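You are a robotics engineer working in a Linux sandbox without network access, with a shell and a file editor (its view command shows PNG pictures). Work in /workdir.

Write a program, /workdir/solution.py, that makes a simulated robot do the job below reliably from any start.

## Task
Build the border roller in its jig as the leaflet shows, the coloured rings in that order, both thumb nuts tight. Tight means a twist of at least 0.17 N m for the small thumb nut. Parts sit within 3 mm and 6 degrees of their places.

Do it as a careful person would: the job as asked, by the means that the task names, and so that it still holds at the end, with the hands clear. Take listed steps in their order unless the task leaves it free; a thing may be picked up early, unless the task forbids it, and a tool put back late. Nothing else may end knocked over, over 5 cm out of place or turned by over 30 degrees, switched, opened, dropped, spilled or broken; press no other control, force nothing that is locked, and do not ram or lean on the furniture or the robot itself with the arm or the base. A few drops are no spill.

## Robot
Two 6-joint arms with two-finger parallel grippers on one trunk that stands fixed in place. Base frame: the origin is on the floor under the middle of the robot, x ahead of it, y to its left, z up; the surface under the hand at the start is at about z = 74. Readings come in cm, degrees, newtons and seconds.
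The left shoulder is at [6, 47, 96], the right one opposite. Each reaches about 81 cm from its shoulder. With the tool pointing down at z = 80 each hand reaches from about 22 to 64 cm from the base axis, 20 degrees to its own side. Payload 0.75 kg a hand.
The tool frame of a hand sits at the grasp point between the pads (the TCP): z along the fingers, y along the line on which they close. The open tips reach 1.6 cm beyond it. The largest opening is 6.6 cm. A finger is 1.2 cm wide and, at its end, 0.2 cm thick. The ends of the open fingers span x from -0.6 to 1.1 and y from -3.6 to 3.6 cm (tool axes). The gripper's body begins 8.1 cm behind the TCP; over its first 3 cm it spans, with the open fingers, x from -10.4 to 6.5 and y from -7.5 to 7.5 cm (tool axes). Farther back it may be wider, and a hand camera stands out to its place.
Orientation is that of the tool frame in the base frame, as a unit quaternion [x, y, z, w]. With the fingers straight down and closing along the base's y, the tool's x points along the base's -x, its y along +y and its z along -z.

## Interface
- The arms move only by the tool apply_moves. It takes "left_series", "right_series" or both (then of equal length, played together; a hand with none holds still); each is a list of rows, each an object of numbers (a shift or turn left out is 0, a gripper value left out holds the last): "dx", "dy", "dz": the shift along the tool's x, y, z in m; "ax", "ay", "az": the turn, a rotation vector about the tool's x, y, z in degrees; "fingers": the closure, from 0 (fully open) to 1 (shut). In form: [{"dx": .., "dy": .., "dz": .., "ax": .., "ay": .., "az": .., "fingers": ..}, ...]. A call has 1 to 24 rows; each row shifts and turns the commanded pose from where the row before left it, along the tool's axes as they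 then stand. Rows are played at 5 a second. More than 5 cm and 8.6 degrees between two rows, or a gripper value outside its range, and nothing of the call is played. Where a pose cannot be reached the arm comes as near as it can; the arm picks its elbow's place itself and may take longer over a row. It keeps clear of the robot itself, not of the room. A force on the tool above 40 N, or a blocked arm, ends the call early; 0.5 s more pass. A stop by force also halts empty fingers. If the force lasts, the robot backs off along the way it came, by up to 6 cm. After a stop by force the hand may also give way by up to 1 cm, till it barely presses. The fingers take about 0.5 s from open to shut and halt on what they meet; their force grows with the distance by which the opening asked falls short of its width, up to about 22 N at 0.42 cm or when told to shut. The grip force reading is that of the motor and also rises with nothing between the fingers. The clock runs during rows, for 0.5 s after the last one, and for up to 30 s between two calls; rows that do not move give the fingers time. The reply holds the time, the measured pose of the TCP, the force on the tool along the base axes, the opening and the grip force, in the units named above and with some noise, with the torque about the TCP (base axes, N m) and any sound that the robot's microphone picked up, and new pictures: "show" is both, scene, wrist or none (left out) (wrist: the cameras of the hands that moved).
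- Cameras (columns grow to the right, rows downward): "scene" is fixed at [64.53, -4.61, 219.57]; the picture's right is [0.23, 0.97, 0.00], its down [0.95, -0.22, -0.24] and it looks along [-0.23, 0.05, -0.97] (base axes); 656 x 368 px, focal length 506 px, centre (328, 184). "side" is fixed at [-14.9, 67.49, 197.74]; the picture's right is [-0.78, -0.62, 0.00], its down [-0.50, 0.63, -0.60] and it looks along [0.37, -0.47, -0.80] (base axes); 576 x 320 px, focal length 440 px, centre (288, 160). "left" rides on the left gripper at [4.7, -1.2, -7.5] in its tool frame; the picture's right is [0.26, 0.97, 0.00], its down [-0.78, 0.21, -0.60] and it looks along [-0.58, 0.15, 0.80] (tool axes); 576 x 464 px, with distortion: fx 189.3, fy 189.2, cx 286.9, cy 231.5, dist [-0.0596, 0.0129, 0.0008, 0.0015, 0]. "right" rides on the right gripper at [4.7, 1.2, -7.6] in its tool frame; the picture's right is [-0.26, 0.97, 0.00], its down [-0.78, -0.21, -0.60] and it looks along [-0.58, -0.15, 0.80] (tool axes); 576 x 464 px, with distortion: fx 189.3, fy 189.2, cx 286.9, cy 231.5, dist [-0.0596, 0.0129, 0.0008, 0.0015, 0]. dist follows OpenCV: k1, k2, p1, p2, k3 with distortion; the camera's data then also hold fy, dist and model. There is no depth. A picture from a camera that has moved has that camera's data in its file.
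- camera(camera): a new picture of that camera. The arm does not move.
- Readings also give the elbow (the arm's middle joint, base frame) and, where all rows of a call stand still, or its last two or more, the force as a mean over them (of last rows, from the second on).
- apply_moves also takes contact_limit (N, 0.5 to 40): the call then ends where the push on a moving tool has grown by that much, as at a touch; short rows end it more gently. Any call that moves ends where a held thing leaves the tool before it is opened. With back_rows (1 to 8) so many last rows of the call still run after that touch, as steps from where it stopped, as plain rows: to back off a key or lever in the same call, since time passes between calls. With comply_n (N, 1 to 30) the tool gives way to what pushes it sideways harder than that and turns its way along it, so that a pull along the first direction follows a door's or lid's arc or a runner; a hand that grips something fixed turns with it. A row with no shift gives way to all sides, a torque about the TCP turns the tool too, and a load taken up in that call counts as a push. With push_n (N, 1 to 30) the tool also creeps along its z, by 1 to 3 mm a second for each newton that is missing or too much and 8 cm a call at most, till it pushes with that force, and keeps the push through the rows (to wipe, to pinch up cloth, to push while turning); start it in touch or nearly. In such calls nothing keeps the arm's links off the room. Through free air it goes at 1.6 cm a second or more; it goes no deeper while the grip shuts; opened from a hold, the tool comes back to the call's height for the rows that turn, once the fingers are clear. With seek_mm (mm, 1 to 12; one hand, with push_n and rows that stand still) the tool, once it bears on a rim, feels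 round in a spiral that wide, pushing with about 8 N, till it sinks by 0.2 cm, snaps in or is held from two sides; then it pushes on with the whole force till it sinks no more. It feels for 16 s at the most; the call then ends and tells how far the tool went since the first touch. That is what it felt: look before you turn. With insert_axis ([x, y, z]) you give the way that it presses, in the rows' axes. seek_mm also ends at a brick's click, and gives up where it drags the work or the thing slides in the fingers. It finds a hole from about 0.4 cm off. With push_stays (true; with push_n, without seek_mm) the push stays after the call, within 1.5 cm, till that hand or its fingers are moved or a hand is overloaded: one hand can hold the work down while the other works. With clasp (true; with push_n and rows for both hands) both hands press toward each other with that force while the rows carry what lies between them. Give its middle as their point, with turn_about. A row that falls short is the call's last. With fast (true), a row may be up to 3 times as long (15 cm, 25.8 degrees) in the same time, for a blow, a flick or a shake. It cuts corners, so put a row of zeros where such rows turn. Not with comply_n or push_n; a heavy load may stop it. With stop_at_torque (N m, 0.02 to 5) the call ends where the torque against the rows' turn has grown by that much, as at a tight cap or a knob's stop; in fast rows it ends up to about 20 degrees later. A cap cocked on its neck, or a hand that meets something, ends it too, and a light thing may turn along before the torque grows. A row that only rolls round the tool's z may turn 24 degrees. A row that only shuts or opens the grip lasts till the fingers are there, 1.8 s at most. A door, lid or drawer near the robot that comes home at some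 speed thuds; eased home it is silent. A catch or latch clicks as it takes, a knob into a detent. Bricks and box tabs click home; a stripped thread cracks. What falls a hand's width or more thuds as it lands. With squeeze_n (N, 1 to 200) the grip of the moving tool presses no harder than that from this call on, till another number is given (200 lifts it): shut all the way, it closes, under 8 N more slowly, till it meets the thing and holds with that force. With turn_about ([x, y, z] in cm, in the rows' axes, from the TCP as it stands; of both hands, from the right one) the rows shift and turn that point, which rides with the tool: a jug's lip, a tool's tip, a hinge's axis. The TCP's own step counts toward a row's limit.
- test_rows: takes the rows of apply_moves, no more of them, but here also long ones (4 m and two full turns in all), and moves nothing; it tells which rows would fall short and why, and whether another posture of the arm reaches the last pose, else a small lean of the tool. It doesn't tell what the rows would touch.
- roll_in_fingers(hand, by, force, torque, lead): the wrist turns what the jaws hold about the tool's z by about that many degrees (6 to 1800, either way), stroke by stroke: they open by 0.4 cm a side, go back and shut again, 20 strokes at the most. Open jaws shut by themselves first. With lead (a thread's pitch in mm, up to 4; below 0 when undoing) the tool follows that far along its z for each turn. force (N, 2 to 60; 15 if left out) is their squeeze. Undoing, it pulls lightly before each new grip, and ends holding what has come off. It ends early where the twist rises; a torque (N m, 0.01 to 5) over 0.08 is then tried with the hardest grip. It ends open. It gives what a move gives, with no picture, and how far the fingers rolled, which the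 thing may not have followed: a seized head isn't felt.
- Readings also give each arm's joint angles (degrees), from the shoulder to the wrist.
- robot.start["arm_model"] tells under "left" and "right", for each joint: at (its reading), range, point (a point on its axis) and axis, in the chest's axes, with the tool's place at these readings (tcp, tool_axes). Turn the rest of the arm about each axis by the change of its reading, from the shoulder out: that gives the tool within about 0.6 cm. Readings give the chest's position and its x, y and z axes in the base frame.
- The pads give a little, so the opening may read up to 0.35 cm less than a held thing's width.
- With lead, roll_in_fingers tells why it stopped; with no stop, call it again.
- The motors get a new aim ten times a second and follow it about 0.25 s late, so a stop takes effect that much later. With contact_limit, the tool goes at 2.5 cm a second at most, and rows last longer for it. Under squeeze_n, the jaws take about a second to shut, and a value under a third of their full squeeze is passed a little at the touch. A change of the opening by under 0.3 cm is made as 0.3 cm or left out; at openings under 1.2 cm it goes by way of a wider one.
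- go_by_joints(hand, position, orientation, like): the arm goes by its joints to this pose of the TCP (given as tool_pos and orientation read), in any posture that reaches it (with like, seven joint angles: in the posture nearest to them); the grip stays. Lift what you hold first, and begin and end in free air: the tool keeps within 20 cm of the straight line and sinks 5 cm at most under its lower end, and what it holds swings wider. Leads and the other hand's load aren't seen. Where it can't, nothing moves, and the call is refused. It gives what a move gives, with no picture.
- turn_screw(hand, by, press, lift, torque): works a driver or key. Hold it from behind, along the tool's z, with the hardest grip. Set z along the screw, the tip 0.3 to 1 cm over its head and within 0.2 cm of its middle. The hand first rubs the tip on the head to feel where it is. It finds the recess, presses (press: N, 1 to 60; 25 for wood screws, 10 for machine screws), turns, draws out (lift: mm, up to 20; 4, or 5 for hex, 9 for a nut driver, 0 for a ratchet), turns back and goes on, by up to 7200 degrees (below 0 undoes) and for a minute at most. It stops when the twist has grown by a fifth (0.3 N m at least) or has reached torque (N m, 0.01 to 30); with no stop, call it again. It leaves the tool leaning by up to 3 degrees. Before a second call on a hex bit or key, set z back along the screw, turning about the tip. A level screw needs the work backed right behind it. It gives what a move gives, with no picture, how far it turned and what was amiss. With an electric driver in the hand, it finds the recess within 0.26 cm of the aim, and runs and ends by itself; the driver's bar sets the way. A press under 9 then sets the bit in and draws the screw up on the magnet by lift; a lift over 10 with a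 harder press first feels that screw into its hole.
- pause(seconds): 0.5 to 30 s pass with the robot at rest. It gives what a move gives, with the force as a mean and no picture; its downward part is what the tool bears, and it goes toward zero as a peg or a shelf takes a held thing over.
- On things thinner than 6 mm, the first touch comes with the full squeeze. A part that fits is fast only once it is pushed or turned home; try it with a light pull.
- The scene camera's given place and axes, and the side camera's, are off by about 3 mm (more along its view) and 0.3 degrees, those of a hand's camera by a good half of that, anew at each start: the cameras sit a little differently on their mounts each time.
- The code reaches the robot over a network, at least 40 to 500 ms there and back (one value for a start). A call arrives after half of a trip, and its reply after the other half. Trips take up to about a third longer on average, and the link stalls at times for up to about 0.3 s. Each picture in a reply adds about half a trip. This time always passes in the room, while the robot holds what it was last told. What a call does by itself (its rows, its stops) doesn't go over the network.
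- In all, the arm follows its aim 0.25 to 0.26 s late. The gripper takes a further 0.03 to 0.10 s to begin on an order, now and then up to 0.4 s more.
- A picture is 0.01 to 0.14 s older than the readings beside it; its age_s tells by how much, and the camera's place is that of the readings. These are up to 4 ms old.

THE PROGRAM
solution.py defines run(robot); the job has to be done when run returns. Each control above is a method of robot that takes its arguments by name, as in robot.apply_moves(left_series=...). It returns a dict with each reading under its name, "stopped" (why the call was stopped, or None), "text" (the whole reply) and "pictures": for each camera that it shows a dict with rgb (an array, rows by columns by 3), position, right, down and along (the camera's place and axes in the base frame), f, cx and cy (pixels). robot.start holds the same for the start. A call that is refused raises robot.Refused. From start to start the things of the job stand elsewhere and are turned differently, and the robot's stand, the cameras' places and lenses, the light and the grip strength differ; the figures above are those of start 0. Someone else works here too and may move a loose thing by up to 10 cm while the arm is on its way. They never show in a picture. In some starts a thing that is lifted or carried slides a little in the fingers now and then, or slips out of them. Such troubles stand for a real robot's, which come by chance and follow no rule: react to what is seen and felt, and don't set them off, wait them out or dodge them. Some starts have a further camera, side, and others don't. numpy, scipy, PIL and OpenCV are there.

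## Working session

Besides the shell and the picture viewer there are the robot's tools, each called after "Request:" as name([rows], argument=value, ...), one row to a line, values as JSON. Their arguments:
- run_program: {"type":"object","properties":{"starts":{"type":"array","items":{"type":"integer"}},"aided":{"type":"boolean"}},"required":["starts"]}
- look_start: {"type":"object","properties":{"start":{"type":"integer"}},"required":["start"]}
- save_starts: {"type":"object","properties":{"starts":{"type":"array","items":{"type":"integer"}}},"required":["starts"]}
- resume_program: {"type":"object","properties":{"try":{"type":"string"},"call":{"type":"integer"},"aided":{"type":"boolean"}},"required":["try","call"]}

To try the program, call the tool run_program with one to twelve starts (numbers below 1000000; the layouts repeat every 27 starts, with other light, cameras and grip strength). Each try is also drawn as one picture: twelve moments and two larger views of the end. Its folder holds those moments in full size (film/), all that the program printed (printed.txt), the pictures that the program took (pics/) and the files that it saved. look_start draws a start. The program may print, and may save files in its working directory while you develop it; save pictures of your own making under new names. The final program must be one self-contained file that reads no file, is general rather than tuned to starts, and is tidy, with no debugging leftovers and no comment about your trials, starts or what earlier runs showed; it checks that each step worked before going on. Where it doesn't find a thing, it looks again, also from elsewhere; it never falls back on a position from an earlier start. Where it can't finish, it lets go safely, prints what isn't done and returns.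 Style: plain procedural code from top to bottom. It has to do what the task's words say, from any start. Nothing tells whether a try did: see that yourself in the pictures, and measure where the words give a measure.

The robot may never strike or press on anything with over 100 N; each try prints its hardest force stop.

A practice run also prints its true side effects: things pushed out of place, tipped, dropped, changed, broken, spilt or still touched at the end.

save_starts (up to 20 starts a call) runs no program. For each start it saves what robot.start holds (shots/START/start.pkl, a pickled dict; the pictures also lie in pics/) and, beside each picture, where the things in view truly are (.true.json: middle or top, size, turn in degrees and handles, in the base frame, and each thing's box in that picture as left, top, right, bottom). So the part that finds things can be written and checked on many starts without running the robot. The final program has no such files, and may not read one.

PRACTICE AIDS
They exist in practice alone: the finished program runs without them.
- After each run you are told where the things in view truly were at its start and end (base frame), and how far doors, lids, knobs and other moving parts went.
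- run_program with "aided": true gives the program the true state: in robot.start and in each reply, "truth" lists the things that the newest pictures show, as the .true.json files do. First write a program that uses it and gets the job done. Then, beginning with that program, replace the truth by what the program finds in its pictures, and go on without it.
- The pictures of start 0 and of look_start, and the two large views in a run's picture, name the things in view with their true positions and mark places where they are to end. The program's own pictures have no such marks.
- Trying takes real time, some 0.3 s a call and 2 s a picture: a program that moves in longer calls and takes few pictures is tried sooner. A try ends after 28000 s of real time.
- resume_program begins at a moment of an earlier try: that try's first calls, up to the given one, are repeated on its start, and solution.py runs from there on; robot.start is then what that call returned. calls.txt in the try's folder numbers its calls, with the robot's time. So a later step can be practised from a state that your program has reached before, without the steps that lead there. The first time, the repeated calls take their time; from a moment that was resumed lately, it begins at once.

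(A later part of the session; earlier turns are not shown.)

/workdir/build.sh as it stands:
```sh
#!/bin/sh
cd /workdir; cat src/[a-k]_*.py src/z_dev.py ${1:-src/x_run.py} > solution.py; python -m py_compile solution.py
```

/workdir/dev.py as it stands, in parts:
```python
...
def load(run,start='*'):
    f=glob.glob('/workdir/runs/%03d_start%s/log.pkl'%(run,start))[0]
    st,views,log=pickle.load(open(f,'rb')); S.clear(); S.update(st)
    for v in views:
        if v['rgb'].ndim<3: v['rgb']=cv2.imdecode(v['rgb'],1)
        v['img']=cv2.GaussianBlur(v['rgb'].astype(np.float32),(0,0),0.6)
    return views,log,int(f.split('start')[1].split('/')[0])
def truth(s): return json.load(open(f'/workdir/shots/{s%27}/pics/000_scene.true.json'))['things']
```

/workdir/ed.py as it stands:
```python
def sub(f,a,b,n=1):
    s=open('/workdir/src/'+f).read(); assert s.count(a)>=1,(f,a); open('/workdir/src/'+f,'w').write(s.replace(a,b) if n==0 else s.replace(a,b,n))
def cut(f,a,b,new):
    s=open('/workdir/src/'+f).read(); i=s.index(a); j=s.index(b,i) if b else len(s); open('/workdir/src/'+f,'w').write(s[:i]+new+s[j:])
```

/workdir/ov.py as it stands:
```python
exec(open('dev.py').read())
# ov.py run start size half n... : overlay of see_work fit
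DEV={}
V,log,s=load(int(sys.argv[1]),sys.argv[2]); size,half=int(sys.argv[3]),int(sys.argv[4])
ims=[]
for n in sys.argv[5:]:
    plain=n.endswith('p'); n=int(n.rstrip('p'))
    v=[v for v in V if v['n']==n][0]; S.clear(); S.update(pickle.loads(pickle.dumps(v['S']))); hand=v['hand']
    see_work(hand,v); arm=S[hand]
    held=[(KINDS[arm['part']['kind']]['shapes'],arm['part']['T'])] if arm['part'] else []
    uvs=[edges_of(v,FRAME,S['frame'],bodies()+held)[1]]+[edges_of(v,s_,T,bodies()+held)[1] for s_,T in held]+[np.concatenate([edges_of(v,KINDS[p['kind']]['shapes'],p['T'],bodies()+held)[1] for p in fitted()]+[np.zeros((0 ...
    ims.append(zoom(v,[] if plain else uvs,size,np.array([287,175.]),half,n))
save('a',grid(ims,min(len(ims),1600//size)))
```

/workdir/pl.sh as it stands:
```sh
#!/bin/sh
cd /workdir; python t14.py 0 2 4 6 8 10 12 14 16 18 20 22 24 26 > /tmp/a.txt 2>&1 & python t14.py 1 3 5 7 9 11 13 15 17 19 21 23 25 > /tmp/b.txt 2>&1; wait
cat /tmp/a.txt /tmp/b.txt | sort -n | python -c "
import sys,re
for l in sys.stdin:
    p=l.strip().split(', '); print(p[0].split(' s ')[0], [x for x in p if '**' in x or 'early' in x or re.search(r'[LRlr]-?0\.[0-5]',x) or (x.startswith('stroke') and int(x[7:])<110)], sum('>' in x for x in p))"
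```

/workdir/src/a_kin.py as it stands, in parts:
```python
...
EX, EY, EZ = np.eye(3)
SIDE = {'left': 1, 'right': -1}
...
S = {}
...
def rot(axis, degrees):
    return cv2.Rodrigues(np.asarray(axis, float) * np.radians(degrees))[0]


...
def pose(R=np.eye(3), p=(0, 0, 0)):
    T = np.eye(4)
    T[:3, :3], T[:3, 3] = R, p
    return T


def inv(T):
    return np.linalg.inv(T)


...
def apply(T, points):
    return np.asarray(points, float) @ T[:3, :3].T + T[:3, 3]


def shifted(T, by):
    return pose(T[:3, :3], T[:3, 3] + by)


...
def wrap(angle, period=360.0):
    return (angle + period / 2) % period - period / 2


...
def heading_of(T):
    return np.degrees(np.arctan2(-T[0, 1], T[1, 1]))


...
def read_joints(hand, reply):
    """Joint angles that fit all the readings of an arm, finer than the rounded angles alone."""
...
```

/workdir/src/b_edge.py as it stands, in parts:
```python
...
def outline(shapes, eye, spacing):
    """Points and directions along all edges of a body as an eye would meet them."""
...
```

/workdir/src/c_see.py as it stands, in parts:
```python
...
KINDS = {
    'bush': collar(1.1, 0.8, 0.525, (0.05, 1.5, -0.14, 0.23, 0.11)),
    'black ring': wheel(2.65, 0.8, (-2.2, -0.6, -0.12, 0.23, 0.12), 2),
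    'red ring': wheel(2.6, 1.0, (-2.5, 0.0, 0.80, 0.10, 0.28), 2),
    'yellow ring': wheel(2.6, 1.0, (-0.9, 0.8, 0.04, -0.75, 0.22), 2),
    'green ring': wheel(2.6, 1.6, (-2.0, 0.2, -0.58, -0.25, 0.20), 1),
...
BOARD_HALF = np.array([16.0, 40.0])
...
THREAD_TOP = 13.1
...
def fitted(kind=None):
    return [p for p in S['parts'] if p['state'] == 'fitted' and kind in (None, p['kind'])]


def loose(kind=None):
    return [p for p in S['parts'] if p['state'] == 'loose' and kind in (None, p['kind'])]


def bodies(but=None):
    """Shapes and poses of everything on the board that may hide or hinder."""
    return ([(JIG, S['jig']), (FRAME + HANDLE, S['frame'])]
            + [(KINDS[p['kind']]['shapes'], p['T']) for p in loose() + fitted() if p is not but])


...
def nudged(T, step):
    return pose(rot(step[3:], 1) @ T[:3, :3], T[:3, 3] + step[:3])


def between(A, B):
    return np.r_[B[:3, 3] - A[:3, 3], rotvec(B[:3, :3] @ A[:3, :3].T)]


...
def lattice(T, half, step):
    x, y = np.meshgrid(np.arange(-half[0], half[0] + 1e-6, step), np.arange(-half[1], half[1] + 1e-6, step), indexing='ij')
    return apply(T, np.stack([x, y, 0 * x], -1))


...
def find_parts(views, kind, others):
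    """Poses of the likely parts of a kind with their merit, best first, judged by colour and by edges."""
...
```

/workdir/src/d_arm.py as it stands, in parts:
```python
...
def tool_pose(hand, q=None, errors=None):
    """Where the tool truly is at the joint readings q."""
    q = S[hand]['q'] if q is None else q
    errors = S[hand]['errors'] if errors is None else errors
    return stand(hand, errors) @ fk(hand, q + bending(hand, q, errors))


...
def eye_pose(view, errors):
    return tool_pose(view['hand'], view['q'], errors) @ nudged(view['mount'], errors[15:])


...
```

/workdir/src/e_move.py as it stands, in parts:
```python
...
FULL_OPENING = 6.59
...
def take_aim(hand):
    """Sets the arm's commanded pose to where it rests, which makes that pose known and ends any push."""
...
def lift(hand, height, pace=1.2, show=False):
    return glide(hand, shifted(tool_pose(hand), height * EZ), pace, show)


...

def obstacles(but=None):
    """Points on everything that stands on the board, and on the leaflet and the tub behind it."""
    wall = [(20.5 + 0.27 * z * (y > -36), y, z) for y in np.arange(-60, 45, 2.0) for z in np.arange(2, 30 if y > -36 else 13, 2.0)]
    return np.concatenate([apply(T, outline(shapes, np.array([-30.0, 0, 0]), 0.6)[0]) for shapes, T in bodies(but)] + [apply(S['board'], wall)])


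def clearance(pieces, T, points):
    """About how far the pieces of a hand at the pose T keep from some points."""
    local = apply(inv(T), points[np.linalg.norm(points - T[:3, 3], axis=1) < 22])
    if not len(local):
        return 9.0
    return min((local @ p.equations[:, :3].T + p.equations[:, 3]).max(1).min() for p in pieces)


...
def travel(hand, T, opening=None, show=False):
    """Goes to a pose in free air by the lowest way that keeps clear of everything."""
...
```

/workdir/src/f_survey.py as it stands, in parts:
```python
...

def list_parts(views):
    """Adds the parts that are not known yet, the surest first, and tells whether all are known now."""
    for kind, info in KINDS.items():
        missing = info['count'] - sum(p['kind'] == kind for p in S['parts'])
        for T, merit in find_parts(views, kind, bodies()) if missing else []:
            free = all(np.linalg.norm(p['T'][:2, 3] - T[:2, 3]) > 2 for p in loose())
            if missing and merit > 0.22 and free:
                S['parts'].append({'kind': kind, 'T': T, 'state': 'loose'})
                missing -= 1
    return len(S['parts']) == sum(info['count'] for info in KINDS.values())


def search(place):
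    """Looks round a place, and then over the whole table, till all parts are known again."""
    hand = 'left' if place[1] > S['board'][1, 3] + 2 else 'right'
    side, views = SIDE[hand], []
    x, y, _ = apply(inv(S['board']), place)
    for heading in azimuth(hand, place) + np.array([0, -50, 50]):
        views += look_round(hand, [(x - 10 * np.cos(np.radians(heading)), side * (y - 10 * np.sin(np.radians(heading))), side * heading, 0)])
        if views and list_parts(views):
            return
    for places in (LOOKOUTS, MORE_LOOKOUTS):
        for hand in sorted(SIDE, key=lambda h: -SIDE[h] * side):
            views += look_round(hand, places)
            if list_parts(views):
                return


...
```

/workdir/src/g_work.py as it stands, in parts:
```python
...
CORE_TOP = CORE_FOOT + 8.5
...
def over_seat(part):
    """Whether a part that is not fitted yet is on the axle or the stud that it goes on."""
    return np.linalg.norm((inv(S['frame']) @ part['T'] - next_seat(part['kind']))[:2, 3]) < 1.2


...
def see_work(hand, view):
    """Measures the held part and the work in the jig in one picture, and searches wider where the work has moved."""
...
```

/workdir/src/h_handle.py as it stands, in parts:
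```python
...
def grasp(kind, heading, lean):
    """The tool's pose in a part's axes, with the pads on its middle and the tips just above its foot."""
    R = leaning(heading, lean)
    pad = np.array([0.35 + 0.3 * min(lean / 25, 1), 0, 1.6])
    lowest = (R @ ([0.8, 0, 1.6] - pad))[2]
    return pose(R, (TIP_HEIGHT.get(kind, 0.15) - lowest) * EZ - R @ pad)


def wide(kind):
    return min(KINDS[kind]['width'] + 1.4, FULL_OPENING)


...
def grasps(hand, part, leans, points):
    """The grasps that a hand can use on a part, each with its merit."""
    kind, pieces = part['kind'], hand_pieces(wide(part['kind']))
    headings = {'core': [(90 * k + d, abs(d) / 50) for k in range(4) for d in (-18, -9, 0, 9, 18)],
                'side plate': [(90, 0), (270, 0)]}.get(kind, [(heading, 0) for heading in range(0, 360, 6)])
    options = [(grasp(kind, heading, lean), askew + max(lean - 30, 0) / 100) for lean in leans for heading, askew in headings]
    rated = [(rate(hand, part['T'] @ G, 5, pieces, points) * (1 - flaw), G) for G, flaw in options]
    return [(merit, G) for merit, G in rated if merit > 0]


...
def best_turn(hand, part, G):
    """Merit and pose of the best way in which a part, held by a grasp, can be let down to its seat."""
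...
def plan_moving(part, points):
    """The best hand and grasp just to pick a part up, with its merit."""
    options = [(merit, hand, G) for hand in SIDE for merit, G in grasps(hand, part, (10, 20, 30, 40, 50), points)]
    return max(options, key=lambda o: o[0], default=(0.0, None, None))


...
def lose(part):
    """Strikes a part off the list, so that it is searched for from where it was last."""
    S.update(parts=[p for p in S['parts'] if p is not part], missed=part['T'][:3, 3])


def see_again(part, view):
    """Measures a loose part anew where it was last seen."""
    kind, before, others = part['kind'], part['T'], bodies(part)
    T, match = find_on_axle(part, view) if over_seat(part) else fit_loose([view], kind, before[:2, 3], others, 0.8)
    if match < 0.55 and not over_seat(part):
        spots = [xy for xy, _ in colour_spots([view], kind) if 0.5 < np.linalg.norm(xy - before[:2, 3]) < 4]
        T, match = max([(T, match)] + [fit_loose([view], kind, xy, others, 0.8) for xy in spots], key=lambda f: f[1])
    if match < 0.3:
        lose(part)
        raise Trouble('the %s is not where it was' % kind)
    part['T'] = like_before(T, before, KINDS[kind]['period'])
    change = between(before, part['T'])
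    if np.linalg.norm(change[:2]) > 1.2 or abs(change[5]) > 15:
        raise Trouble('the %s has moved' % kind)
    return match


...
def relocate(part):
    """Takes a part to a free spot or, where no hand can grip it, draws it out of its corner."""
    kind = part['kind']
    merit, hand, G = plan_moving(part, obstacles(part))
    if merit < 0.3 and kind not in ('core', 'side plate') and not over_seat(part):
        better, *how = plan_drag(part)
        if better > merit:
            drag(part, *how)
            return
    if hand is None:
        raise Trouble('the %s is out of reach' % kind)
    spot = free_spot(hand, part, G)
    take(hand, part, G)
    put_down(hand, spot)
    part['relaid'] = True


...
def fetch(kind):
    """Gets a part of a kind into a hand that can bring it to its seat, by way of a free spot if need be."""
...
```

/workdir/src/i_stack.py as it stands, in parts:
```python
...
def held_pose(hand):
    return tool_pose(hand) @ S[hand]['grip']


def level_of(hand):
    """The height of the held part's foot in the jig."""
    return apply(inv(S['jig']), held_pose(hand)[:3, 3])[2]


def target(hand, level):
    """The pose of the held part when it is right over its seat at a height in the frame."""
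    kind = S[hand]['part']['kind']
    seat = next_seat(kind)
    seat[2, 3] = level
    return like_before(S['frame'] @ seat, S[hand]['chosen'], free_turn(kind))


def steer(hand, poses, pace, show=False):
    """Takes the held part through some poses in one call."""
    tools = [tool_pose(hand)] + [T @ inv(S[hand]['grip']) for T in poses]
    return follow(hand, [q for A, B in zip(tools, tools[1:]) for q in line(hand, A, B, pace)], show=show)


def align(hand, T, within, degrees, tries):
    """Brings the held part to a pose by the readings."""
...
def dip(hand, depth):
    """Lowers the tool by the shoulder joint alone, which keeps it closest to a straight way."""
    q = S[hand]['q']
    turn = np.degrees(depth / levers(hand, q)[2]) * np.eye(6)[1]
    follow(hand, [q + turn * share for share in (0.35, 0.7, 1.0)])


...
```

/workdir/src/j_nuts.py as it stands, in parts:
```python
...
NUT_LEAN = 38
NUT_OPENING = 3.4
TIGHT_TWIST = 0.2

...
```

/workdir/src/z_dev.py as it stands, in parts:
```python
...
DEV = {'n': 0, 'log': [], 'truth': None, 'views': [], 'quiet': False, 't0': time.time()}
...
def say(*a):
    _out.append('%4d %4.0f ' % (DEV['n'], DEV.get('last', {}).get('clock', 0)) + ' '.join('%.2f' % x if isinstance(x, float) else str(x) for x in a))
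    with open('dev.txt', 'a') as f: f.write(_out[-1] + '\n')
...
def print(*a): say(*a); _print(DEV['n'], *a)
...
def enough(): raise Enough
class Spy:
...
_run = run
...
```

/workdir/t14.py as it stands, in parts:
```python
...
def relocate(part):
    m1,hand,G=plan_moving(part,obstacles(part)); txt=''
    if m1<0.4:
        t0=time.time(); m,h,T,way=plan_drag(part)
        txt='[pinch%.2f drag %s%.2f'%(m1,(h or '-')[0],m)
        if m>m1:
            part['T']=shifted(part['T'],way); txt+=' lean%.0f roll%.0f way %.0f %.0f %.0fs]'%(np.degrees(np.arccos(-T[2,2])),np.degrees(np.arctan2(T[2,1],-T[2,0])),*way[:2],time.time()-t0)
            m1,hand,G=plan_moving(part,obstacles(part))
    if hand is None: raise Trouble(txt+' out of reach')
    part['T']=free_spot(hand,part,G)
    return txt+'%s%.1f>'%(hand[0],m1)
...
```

```bash
cd /workdir && grep -v -E "again|plan|CP" runs/027_start16/dev.txt | cut -c1-150 | tail -n 75
```

```text
  37  143      work 0.57 moved [-0.03  0.03  0.04 -0.43] jig [45.73 -0.96 74.95]
  45  154    peck 13.10 OK f0.02 l0.09 z-0.64 t-0.4,1.4 y0.1 hd -4
  53  166    peck 10.80 OK f-0.26 l0.02 z-0.78 t-0.2,0.9 y0.3 hd -4
  56  175      work 0.60 moved [-0.17  0.05 -0.12  1.82] jig [45.75 -0.95 74.96]
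  56  175      axle 0.64 [-0.01 -0.    0.  ]
  68  196      held 0.46 [0.02 0.   0.16 0.89 0.26 1.16]
  68  196  took 1.91 33.60 [0.08 0.   0.21 0.73 0.19 1.25]
  69  201      held 0.52 [-0.01  0.    0.01  0.04 -0.2   0.05]
  69  201      work 0.59 moved [-0.03 -0.01  0.04  0.54] jig [45.73 -0.98 74.95]
  76  211    peck 13.10 OK f-0.14 l0.21 z-0.61 t0.2,0.7 y0.0 hd -3
  83  220    peck 10.80 no f-0.08 l0.03 z-0.10 t-0.2,0.1 y0.2 hd -3
  85  224      held 0.50 [ 0.    0.    0.    0.07 -0.21  0.16]
  85  224      work 0.58 moved [ 0.11  0.06 -0.03 -0.85] jig [45.74 -0.97 74.93]
  92  233    peck 10.80 OK f-0.11 l-0.04 z-0.64 t0.0,0.7 y0.3 hd -3
  95  243      work 0.57 moved [-0.01 -0.13 -0.1   0.03] jig [45.76 -0.97 74.92]
  95  243      axle 0.70 [ 0.04  0.07 -0.08]
  95  243  move nut 0.00 None [58.91  2.49 74.93]
  95  243  move nut 0.46 right [60.97 -4.74 74.94]
  95  243  move nut 0.50 left [58.91  2.49 74.93]
 107  268      held 0.55 [ 0.01 -0.   -0.02  0.04  0.07 -0.05]
 107  268  took 2.25 32.90 [-0.07 -0.   -0.    0.03 -0.27 -0.02]
 109  279      held 0.51 [ 0.1   0.03 -0.11  0.03  0.55 -0.04]
 113  286  put down left [41.8 -9.  74.9]
 113  286  move nut 0.46 right [60.97 -4.74 74.94]
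 123  310      held 0.65 [-0.08  0.15  0.12  0.18 -0.16  0.55]
 123  310  took 5.13 32.70 [-0.04  0.15  0.14  0.27 -0.31  0.52]
 125  320      held 0.64 [ 0.01 -0.14 -0.    0.14  0.07 -0.09]
 125  320      work 0.62 moved [-0.04  0.13  0.04 -0.06] jig [45.72 -0.94 74.93]
 131  332    hook 9.88 no f0.19 l0.26 z0.04 t0.3,-1.0 y0.1 hd -27
 133  336      held 0.64 [ 0.    0.   -0.   -0.17  0.06 -0.04]
 133  336      work 0.59 moved [ 0.3  -0.13 -0.04 -2.3 ] jig [45.75 -0.96 74.91]
 137  346    hook 9.88 no f0.28 l0.36 z0.07 t0.5,-0.9 y0.5 hd -23
 139  350      held 0.62 [ 0.    0.    0.01  0.02 -0.03 -0.09]
 139  350      work 0.58 moved [ 0.1  -0.09 -0.01 -0.61] jig [45.82 -1.05 74.9 ]
 145  377    seek 9.88 no f0.45 l0.04 z0.10 t0.9,-1.8 y0.6 hd -18
 147  381      held 0.62 [0.01 0.   0.01 0.   0.47 0.09]
 147  381      work 0.53 moved [0.03 0.03 0.01 1.07] jig [45.89 -1.07 74.92]
 153  393    hook 9.88 no f0.39 l0.18 z0.05 t-0.1,-0.8 y-0.3 hd -8
 155  398      held 0.65 [-0.01  0.01  0.    0.03  0.34  0.14]
 155  398      work 0.56 moved [ 0.16 -0.14  0.02 -1.37] jig [45.95 -1.15 74.93]
 158  405    hook 9.88 no f0.06 l0.04 z-0.34 t-0.0,-0.5 y0.6 hd 4
 160  410      held 0.61 [-0.01  0.    0.01 -0.01  0.15  0.01]
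 160  410      work 0.54 moved [ 0.   -0.02  0.    0.01] jig [45.96 -1.18 74.94]
 166  423    seek 9.88 no f0.81 l-0.18 z0.12 t-0.3,-2.5 y0.4 hd 5
 168  427      held 0.62 [-0.01  0.    0.01  0.09  0.16  0.04]
 168  427      work 0.56 moved [ 0.02 -0.04 -0.03 -0.02] jig [45.97 -1.2  74.92]
 171  435    hook 9.88 no f0.36 l0.04 z-0.22 t-0.3,-0.8 y0.6 hd 5
 173  440      held 0.63 [0.01 0.   0.   0.07 0.33 0.19]
 173  440      work 0.57 moved [ 0.12 -0.12  0.   -0.04] jig [46.1  -1.32 74.91]
 179  451    hook 9.88 no f0.19 l0.02 z-0.22 t0.1,-0.2 y0.5 hd 8
 181  455      held 0.61 [ 0.01  0.01 -0.01 -0.01  0.28  0.03]
 181  455      work 0.54 moved [ 0.01 -0.   -0.    0.06] jig [46.12 -1.32 74.91]
 185  479    seek 9.88 no f0.37 l0.22 z0.05 t-0.3,-1.1 y1.0 hd 10
 187  483      held 0.63 [ 0.01  0.01  0.01 -0.15  0.58 -0.18]
 187  483      work 0.57 moved [-0.01  0.02  0.03  0.18] jig [46.14 -1.35 74.93]
 193  495    hook 9.88 no f0.45 l0.28 z-0.01 t0.4,-0.7 y0.1 hd -0
 195  499      held 0.65 [-0.   -0.01 -0.    0.08  0.51  0.12]
 195  499      work 0.54 moved [ 0.23 -0.19  0.01 -0.18] jig [46.32 -1.51 74.95]
 198  507    hook 9.88 no f0.32 l-0.00 z-0.20 t-0.2,-0.3 y1.6 hd 12
 200  511      held 0.62 [0.01 0.01 0.   0.09 0.39 0.16]
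 200  511      work 0.61 moved [ 0.06 -0.08 -0.07 -0.34] jig [46.36 -1.57 74.88]
 205  536    seek 9.88 no f0.33 l-0.44 z0.04 t0.0,-1.2 y-0.1 hd 18
 207  540      held 0.63 [ 0.03  0.02 -0.05 -0.02  2.19  0.19]
 207  540      work 0.55 moved [-0.07  0.04  0.07  0.74] jig [46.36 -1.53 74.94]
 207  540 Setback: the black ring does not go on
 208  547      held 0.68 [-0.01 -0.03 -0.01 -0.25 -0.02  0.13]
 213  556  put down left [56.32 10.49 74.9 ]
 213  556  move nut 0.48 right [61.49 -5.25 74.94]
 223  579      held 0.60 [-0.07  0.09  0.15 -0.   -0.64 -0.64]
 223  579  took 5.13 32.70 [-0.12  0.09  0.25  0.26 -0.44 -1.56]
 224  584      held 0.64 [-0.01 -0.03 -0.01  0.3   0.06  0.08]
 224  584      work 0.52 moved [-0.02 -0.05 -0.02  0.02] jig [46.33 -1.57 74.93]
 230  596    hook 9.88 OK f-0.05 l-0.06 z-0.96 t-0.2,0.2 y-0.0 hd -22
 233  604      work 0.56 moved [-0.18  0.09  0.01  1.75] jig [46.35 -1.53 74.91]
 233  604      axle 0.44 [-0.03  0.06  0.15]
```

```bash
cd /workdir && for s in 3 7 9 10 20 22 24 16 14 19 4 8; do echo "$s: $(grep -E 'peck|hook|seek' runs/027_start$s/dev.txt | awk '{printf "%s%s%s ", substr($3,1,1), ($4=="13.10"?"T":($4=="10.80"?"S":"C")), ($5=="OK"?"+":"-")}')"; done
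```

```text
3: pT+ pS+ pT+ pS- pS- sS+ hC- hC+ 
7: pT+ pS+ pT+ pS- pS- sS+ hC- hC+ 
9: pT+ pS- pS+ pT+ pS- pS- sS+ hC- hC- sC+ 
10: pT+ pS+ pT+ pS+ hC+ 
20: pT+ pS+ pT+ pS+ hC- hC- sC+ 
22: pT+ pS- pS+ pT+ pS+ hC- hC- sC- hC+ 
24: pT+ pS- pS- sS- pS+ pT+ pS- pS+ hC- hC+ 
16: pT+ pS+ pT+ pS- pS+ hC- hC- sC- hC- hC- sC- hC- hC- sC- hC- hC- sC- hC+ 
14: pT+ pS+ pT+ pS- pS+ hC+ 
19: pT+ pS+ pT+ pS+ hC+ 
4: pT+ pS+ pT+ pS+ hC- hC+ 
8: pT+ pS+ 
```

```bash
cd /workdir && python ov.py 27 16 520 95 125 125p 160 160p 224 224p
```

```text
(no output)
```

View /workdir/v/a.png

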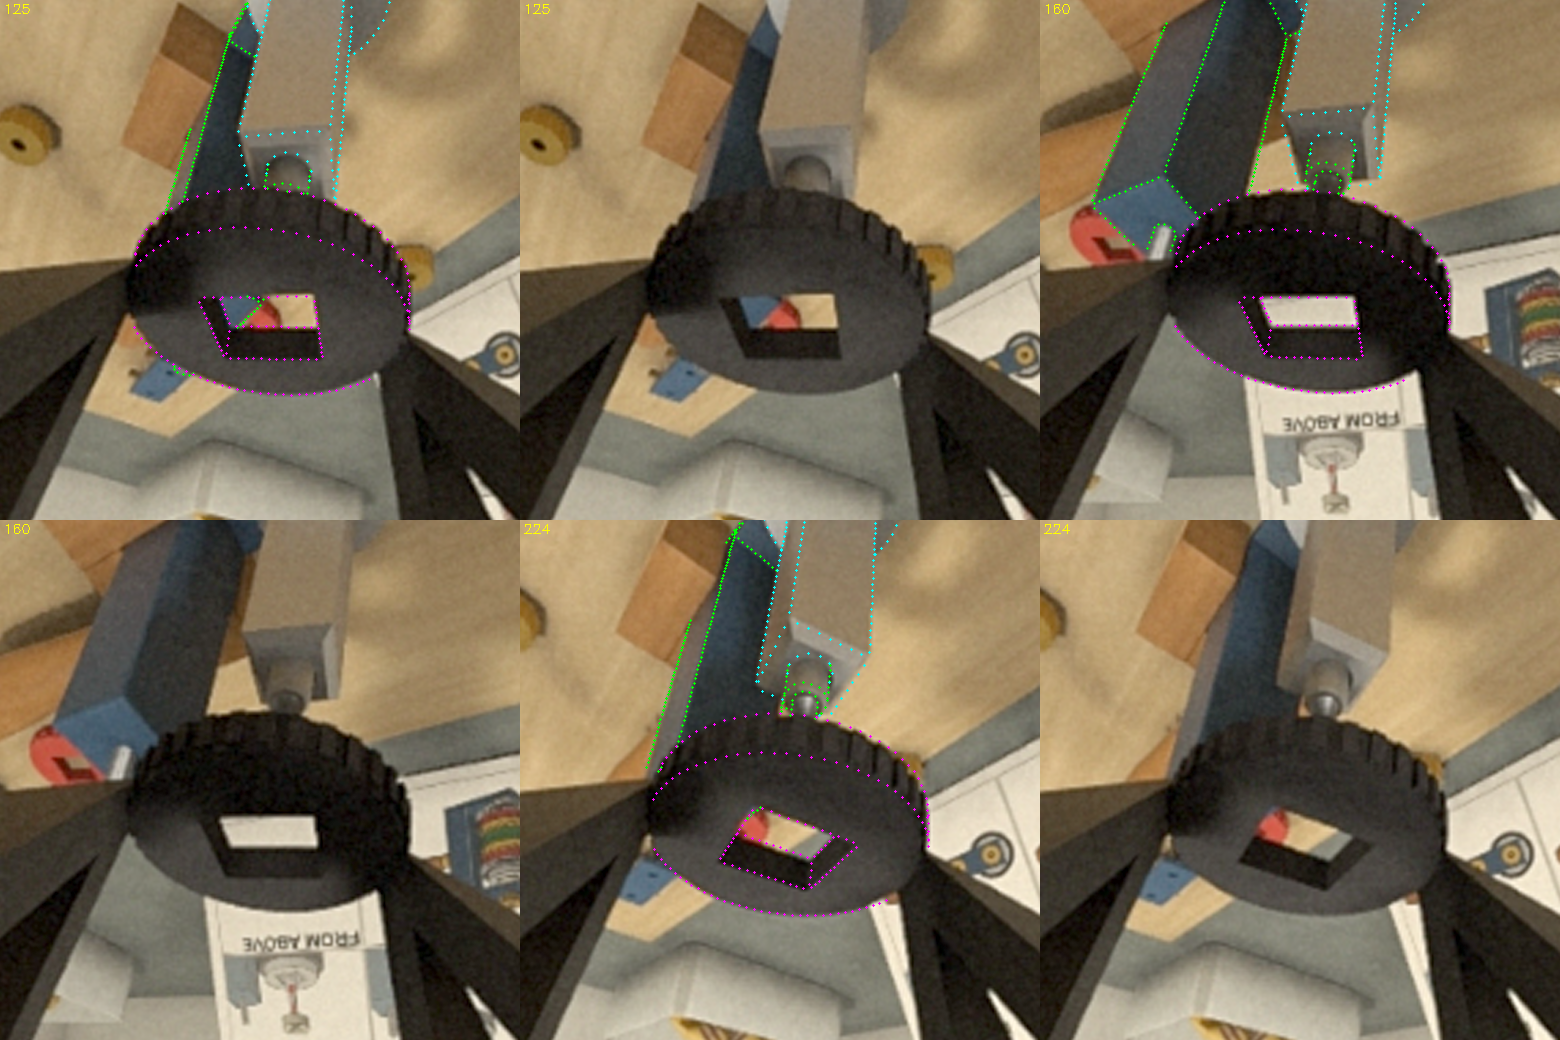

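```bash
cd /workdir && cat ed.py && cat > t35.py <<'EOF'
exec(open('dev.py').read())
# merits of true and false candidates in the surveys
import re
for s in map(int,sys.argv[2:]):
    run=int(sys.argv[1])
    V,log,_=load(run,s)
    n=int(re.search(r'(\d+) +\d+ CP',open('runs/%03d_start%d/dev.txt'%(run,s)).read()).group(1))
    V=[v for v in V if v['n']<=n]
    S.clear(); S.update(pickle.load(open('runs/%03d_start%d/cp_%d.pkl'%(run,s,n),'rb')))
    for v in V: v['T']=eye_pose(v,S[v['hand']]['errors'])
    S['parts']=[]
    tr=truth(s); b=[t for t in tr if 'board' in t['name']][0]['centre']; off=S['board'][:2,3]-b[:2]
    o=[]
    for k in KINDS:
        tru=[np.array(t['centre'][:2])+off for t in tr if all(w in t['name'] for w in k.split())]
        allp=[np.array(t['centre'][:2])+off for t in tr]
        c=find_parts(V,k,bodies())
        good=[m for T,m in c if min([np.linalg.norm(T[:2,3]-x) for x in tru]+[9])<1.2]
        other=[m for T,m in c if min([np.linalg.norm(T[:2,3]-x) for x in tru]+[9])>=1.2 and min(np.linalg.norm(T[:2,3]-x) for x in allp)<2]
        none=[m for T,m in c if min(np.linalg.norm(T[:2,3]-x) for x in allp)>=2]
        o.append('%s %.2f/%.2f/%.2f'%(k[:3],min(good+[9]),max(other+[0]),max(none+[0])))
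    print(s,' '.join(o),flush=True)
EOF
(python t35.py 27 3 7 9 10 20 22 > /tmp/a.txt & python t35.py 27 24 16 14 19 4 8 > /tmp/b.txt; wait); cat /tmp/a.txt /tmp/b.txt; for s in 3 7 9 10 20 22 24 16 14 19 4; do grep -A2 "plan core" runs/027_start$s/dev.txt | grep again | awk '{printf "%s ", $4}'; done
```

```text
def sub(f,a,b,n=1):
    s=open('/workdir/src/'+f).read(); assert s.count(a)>=1,(f,a); open('/workdir/src/'+f,'w').write(s.replace(a,b) if n==0 else s.replace(a,b,n))
def cut(f,a,b,new):
    s=open('/workdir/src/'+f).read(); i=s.index(a); j=s.index(b,i) if b else len(s); open('/workdir/src/'+f,'w').write(s[:i]+new+s[j:])
3 bus 0.38/0.00/0.09 bla 0.38/0.16/0.08 red 0.57/0.00/0.00 yel 0.50/0.07/0.00 gre 0.58/0.00/0.00 cor 0.35/0.28/0.10 end 0.54/0.27/0.09 sid 0.36/0.00/0.00 nut 0.42/0.13/0.13
7 bus 0.41/0.00/0.14 bla 0.40/0.22/0.09 red 0.41/0.00/0.00 yel 0.44/0.10/0.07 gre 0.59/0.00/0.00 cor 0.39/0.17/0.09 end 0.56/0.31/0.09 sid 0.34/0.00/0.00 nut 0.49/0.12/0.10
9 bus 0.38/0.00/0.12 bla 0.35/0.00/0.11 red 0.55/0.00/0.00 yel 0.56/0.12/0.08 gre 0.59/0.00/0.00 cor 0.47/0.30/0.12 end 0.54/0.33/0.10 sid 0.32/0.00/0.00 nut 0.48/0.14/0.11
10 bus 0.45/0.00/0.12 bla 0.37/0.11/0.14 red 0.40/0.00/0.00 yel 0.46/0.11/0.00 gre 0.60/0.00/0.00 cor 0.38/0.23/0.07 end 0.41/0.24/0.07 sid 0.32/0.00/0.00 nut 0.38/0.14/0.00
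20 bus 0.41/0.00/0.18 bla 0.51/0.21/0.15 red 0.54/0.00/0.00 yel 0.43/0.06/0.00 gre 0.58/0.00/0.00 cor 0.39/0.19/0.11 end 0.52/0.32/0.12 sid 0.38/0.00/0.00 nut 0.29/0.14/0.12
22 bus 0.26/0.00/0.15 bla 0.43/0.18/0.10 red 0.53/0.00/0.00 yel 0.57/0.06/0.07 gre 0.49/0.00/0.00 cor 0.33/0.19/0.10 end 0.49/0.25/0.10 sid 0.31/0.00/0.00 nut 0.50/0.12/0.14
24 bus 0.45/0.00/0.10 bla 0.38/0.22/0.08 red 0.54/0.00/0.00 yel 0.43/0.04/0.00 gre 0.59/0.00/0.00 cor 0.32/0.21/0.07 end 0.55/0.27/0.09 sid 0.37/0.00/0.00 nut 0.35/0.12/0.10
16 bus 0.41/0.00/0.11 bla 0.37/0.16/0.20 red 0.53/0.00/0.00 yel 0.47/0.00/0.11 gre 0.58/0.00/0.00 cor 0.36/0.22/0.11 end 0.55/0.25/0.08 sid 0.38/0.00/0.00 nut 0.46/0.12/0.12
14 bus 0.34/0.00/0.15 bla 0.33/0.13/0.07 red 0.41/0.00/0.00 yel 0.53/0.00/0.10 gre 0.55/0.00/0.00 cor 0.34/0.14/0.09 end 0.34/0.24/0.11 sid 0.34/0.00/0.06 nut 0.42/0.12/0.14
19 bus 0.49/0.00/0.17 bla 0.32/0.22/0.09 red 0.58/0.00/0.00 yel 0.55/0.06/0.09 gre 0.58/0.00/0.00 cor 0.43/0.17/0.10 end 0.57/0.28/0.10 sid 0.37/0.00/0.00 nut 0.54/0.13/0.14
4 bus 0.42/0.00/0.17 bla 0.35/0.19/0.08 red 0.55/0.00/0.00 yel 0.49/0.13/0.00 gre 0.57/0.00/0.00 cor 0.34/0.23/0.11 end 0.49/0.32/0.14 sid 0.38/0.00/0.00 nut 0.48/0.14/0.14
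8 bus 0.41/0.00/0.16 bla 0.46/0.14/0.08 red 0.59/0.00/0.00 yel 0.50/0.05/0.00 gre 0.55/0.00/0.00 cor 0.27/0.32/0.08 end 0.64/0.27/0.09 sid 0.35/0.00/0.00 nut 0.40/0.13/0.14
0.61 0.65 0.63 0.63 0.68 0.53 0.69 0.42 0.46 0.45 0.60 0.54 0.68 0.39 0.44 0.61 0.63 0.62 0.69 0.67 0.72 0.68 
```

```bash
cd /workdir && python - <<'EOF'
from ed import *
cut('f_survey.py','def list_parts','def search','''def list_parts(views):
    """Adds the parts that are not known yet, the surest first, and tells whether all are known now."""
    def missing(kind):
        return sum(p['kind'] == kind for p in S['parts']) < KINDS[kind]['count']
    found = [(merit, kind, T) for kind in filter(missing, KINDS) for T, merit in find_parts(views, kind, bodies())]
    for merit, kind, T in sorted(found, key=lambda f: -f[0]):
        if merit > 0.22 and missing(kind) and all(np.linalg.norm(p['T'][:2, 3] - T[:2, 3]) > 2 for p in loose()):
            S['parts'].append({'kind': kind, 'T': T, 'state': 'loose'})
    return not any(map(missing, KINDS))


''')
sub('h_handle.py',"    if match < 0.3:\n        lose(part)","    if match < 0.26:\n        lose(part)")
sub('h_handle.py',"return min(KINDS[kind]['width'] + 1.4, FULL_OPENING)","return min(KINDS[kind]['width'] + (0.9 if kind == 'nut' else 1.4), FULL_OPENING)")
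sub('h_handle.py',"""for heading in range(0, 360, 6)])
    options = [(grasp(kind, heading, lean), askew + max(lean - 30, 0) / 100) for lean in leans for heading, askew in headings]
""","""for heading in range(0, 360, 4 if kind == 'nut' else 6)])
    options = [(shifted(grasp(kind, heading, lean), higher * EZ), askew + higher / 2 + max(lean - 30, 0) / 100)
               for lean in leans for heading, askew in headings for higher in ((0, 0.3) if kind == 'nut' else (0,))]
""")
sub('h_handle.py',"""    options = [(merit, hand, G) for hand in SIDE for merit, G in grasps(hand, part, (10, 20, 30, 40, 50), points)]
""","""    leans = range(10, 61, 5) if part['kind'] == 'nut' else range(10, 51, 10)
    options = [(merit, hand, G) for hand in SIDE for merit, G in grasps(hand, part, leans, points)]
""")
sub('h_handle.py',"kind not in ('core', 'side plate') and not over_seat(part)","kind not in ('core', 'side plate', 'nut') and not over_seat(part)")
sub('j_nuts.py',"NUT_OPENING = 3.4\n","")
sub('j_nuts.py',"NUT_OPENING","wide('nut')",0)
EOF
sed -i "s/    if m1<0.4:/    if m1<0.3 and part['kind'] not in ('nut','core','side plate'):/" t14.py; time ./pl.sh; sed -n 24,32p runs/027_start8/dev.txt >/dev/null; cat > t36.py <<'EOF'
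exec(open('dev.py').read())
V,log,s=load(27,8)
for n,name,kw,r in log:
    if 22<=n<=43:
        q=read_joints('left',r); print(n,name,tool_pose('left',q)[:3,3],r['left_width'],r['left_force'],[x.get('fingers') for x in kw.get('left_series',[]) if 'fingers' in x],len(kw.get('left_series',[])))
print(S['board'][:3,3])
EOF
python t36.py
```

```text
0 [41.  4.] 30 [] 3
1 [46. -1.] 17 [] 1
2 [41.  4.] 36 [] 3
3 [51. -1.] 23 ['early bush [pinch0.19 drag l0.64 lean52 roll10 way 0 4 5s]l0.8>', 'stroke 90', 'stroke 100'] 4
4 [51. -1.] 21 ['stroke 90', 'stroke 100'] 3
5 [46. -1.] 19 [] 1
6 [46. -1.] 15 [] 1
7 [46. -1.] 35 ['early bush [pinch0.00 drag l0.75 lean48 roll0 way 0 9 20s]l1.0>'] 2
8 [46. -1.] 29 [] 2
9 [46.  4.] 23 ['early nut r0.4>'] 4
10 [46.  4.] 41 ['early black ring r0.5>', 'early nut l0.4>'] 7
11 [46. -1.] 24 [] 1
12 [46. -1.] 24 [] 3
13 [46. -1.] 16 [] 0
14 [41.  4.] 23 ['early nut l0.9>'] 2
15 [41. -6.] 18 [] 2
16 [46. -1.] 14 ['early nut l0.6>'] 2
17 [46. -1.] 13 [] 2
18 [41.  4.] 21 [] 2
19 [46.  4.] 28 ['nut (0.4)l0.5>L1.0/30'] 3
20 [46. -1.] 27 ['early black ring [pinch0.00 drag l0.49 lean48 roll-40 way 0 9 9s]l1.0>'] 3
21 [46. -1.] 12 [] 1
22 [51. -1.] 23 ['early red ring [pinch0.00 drag r0.76 lean40 roll20 way 2 -6 11s]r0.9>', 'stroke 90', 'stroke 100'] 2
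23 [46.  4.] 31 [] 3
24 [46. -1.] 32 ['early bush [pinch0.00 drag r0.35 lean48 roll20 way -0 -6 11s]r0.8>'] 3
25 [46. -1.] 29 ['early nut l0.6>'] 3
26 [46. -1.] 27 [] 3
22 go_by_joints [28.48 -6.45 80.5 ] 3.6 [-0.7, 4.7, -0.5] [] 0
23 apply_moves [28.52 -6.39 77.56] 3.6 [-0.8, 2.3, 2.4] [] 6
24 apply_moves [28.74 -6.71 77.9 ] 3.6 [0.6, -1.5, -4.2] [] 2
25 apply_moves [28.8  -6.68 77.83] 3.6 [1.7, -3.8, -3.9] [] 2
26 apply_moves [28.78 -6.6  76.48] 3.61 [-1.9, -0.9, 5.2] [] 5
27 apply_moves [28.76 -6.62 76.47] 3.62 [-3.2, 7.8, 8.3] [] 1
28 apply_moves [28.74 -6.65 76.45] 3.62 [-2.8, 8.1, 9.7] [] 1
29 apply_moves [28.73 -6.66 76.43] 3.62 [-0.8, 1.6, 8.4] [] 2
30 apply_moves [28.73 -6.66 76.42] 3.62 [-2.7, 2.3, 8.8] [] 1
31 apply_moves [28.52 -6.81 76.38] 4.7 [-2.1, 2.6, 6.2] [0.28376327769347487] 2
32 apply_moves [28.79 -6.53 80.12] 4.72 [1.6, -4.3, -3.4] [] 5
33 apply_moves [28.83 -6.24 80.35] 3.62 [-2.4, 7.7, 1.6] [0.4537177541729893] 4
34 go_by_joints [28.85 -6.31 80.51] 3.62 [-2.2, 5.1, 0.4] [] 0
35 apply_moves [28.67 -6.23 77.47] 3.62 [-0.5, 3.0, 2.6] [] 6
36 apply_moves [28.85 -6.7  77.85] 3.62 [-0.1, -3.2, -2.8] [] 2
37 apply_moves [28.74 -6.58 77.8 ] 3.62 [2.1, -6.1, -4.2] [] 2
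38 apply_moves [28.74 -6.68 76.46] 3.62 [-1.7, 3.2, 2.3] [] 4
39 apply_moves [28.69 -6.55 76.24] 3.62 [-0.1, 1.6, 2.5] [] 2
40 apply_moves [28.68 -6.55 76.22] 3.62 [-0.6, 1.4, 1.1] [] 1
41 apply_moves [28.63 -6.41 76.09] 3.61 [1.0, -4.3, 2.8] [] 2
42 apply_moves [28.64 -6.39 76.09] 1.99 [-0.6, 2.9, 4.3] [1.0] 2
43 apply_moves [28.73 -6.4  79.1 ] 1.99 [2.6, -7.7, -4.3] [] 6
[46.2 -1.8 74.9]
real	6m13.478s
user	11m1.896s
sys	0m1.220s
```

```bash
cd /workdir && python - <<'EOF'
from ed import *
cut('e_move.py','def obstacles','def clearance','''def obstacles(but=None):
    """Points on everything that stands on the board, on its rim, and on the leaflet and the tub behind it."""
    wall = [(20.5 + 0.27 * z * (y > -36), y, z) for y in np.arange(-60, 45, 2.0) for z in np.arange(2, 30 if y > -36 else 13, 2.0)]
    top = lattice(pose(p=-0.55 * EZ), BOARD_HALF, 0.5)
    things = [apply(T, outline(shapes, np.array([-30.0, 0, 0]), 0.6)[0]) for shapes, T in bodies(but)]
    return np.concatenate(things + [apply(S['board'], np.r_[wall, top[0], top[-1], top[:, 0], top[:, -1]])])


''')
EOF
cat > src/x_exp.py <<'EOF'
VARIANTS = {
 'A': dict(tilt=9, off=0.4, h=-0.3, over=0.35, L=False),
 'B': dict(tilt=12, off=0.35, h=-0.05, over=0.25, L=False),
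 'C': dict(tilt=12, off=0.35, h=-0.05, over=0.25, L=True),
 'D': dict(tilt=9, off=0.4, h=-0.3, over=0.35, L=True),
 'E': dict(tilt=16, off=0.35, h=0.08, over=0.25, L=False),
 'F': dict(tilt=16, off=0.35, h=0.08, over=0.25, L=True),
}
def hook2(hand, edge, tilt, off, h, over, L):
    goal = target(hand, edge)
    low = max((goal[:3, :3] @ rot(EZ, turn) @ EX for turn in range(45, 360, 90)), key=lambda way: way @ S['frame'][:3, 1])
    side = np.cross(EZ, low)
    side = side * np.sign(side @ S['frame'][:3, 1])
    def tipped(degrees, along, height, across=0):
        return nudged(goal, np.r_[along * low + across * side + height * EZ, degrees * np.cross(EZ, low)])
    def at():
        m = between(goal, held_pose(hand)); return '%.2f %.2f %.2f' % (m[:3] @ low, m[:3] @ side, m[2])
    align(hand, tipped(tilt, off, 0.5), 0.1, 1.5, 4)
    S[hand]['touching'] = True
    steer(hand, [tipped(tilt, off, h)], 0.2); o = [at()]
    steer(hand, [tipped(tilt, (off - over) / 2, h, -(off + over) / 2)] * L + [tipped(tilt, -over, h)], 0.2); o.append(at())
    steer(hand, [tipped(tilt / 2, -over, -0.35), tipped(0, -over / 2, -0.5), tipped(0, 0, -0.7)] if tilt > 9 else [tipped(0, -over, -0.5), tipped(0, 0, -0.7)], 0.2); o.append(at())
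    if 0.1 < edge - level_of(hand) < 0.5:
        take_aim(hand); dip(hand, 0.5); o.append(at())
    return ' | '.join(o) + ' low %.0f' % wrap(np.degrees(np.arctan2(low[1], low[0])) - heading_of(tool_pose(hand)) - 180)
def dev_run(robot):
    DEV['stop'] = lambda: len(fitted()) >= 2 and enough()
    try: _run(Spy(robot))
    except Enough: pass
    seed = int(abs(robot.start['left_tool_pos'][0]) * 100); rng = np.random.default_rng(seed)
    kind = ['black ring', 'red ring', 'green ring'][seed % 3]
    hand = fetch(kind); arm = S[hand]
    merit, arm['chosen'] = best_turn(hand, arm['part'], inv(arm['grip']))
    edge = CORE_TOP
    see_work(hand, travel(hand, target(hand, THREAD_TOP + 1.0) @ inv(arm['grip']), show=True))
    for name in np.concatenate([rng.permutation(list(VARIANTS)) for _ in range(4)]):
        jig, core = S['jig'], fitted('core')[0]['T']
        text = hook2(hand, edge, **VARIANTS[name])
        ok = edge - level_of(hand) > 0.42
        lift(hand, edge + 0.4 - level_of(hand), 0.3)
        arm['touching'] = False
        merit, arm['chosen'] = best_turn(hand, arm['part'], inv(arm['grip']))
        see_work(hand, steer(hand, [target(hand, THREAD_TOP + 0.8)], 0.7, show=True))
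        say('EXP', name, kind[:3], 'OK' if ok else 'no', 'slide %.2f turn %.1f' % (np.linalg.norm((S['jig'] - jig)[:2, 3]), wrap(between(core, fitted('core')[0]['T'])[5], 90)), text)
EOF
./build.sh src/x_exp.py
```

```text
(no output)
```

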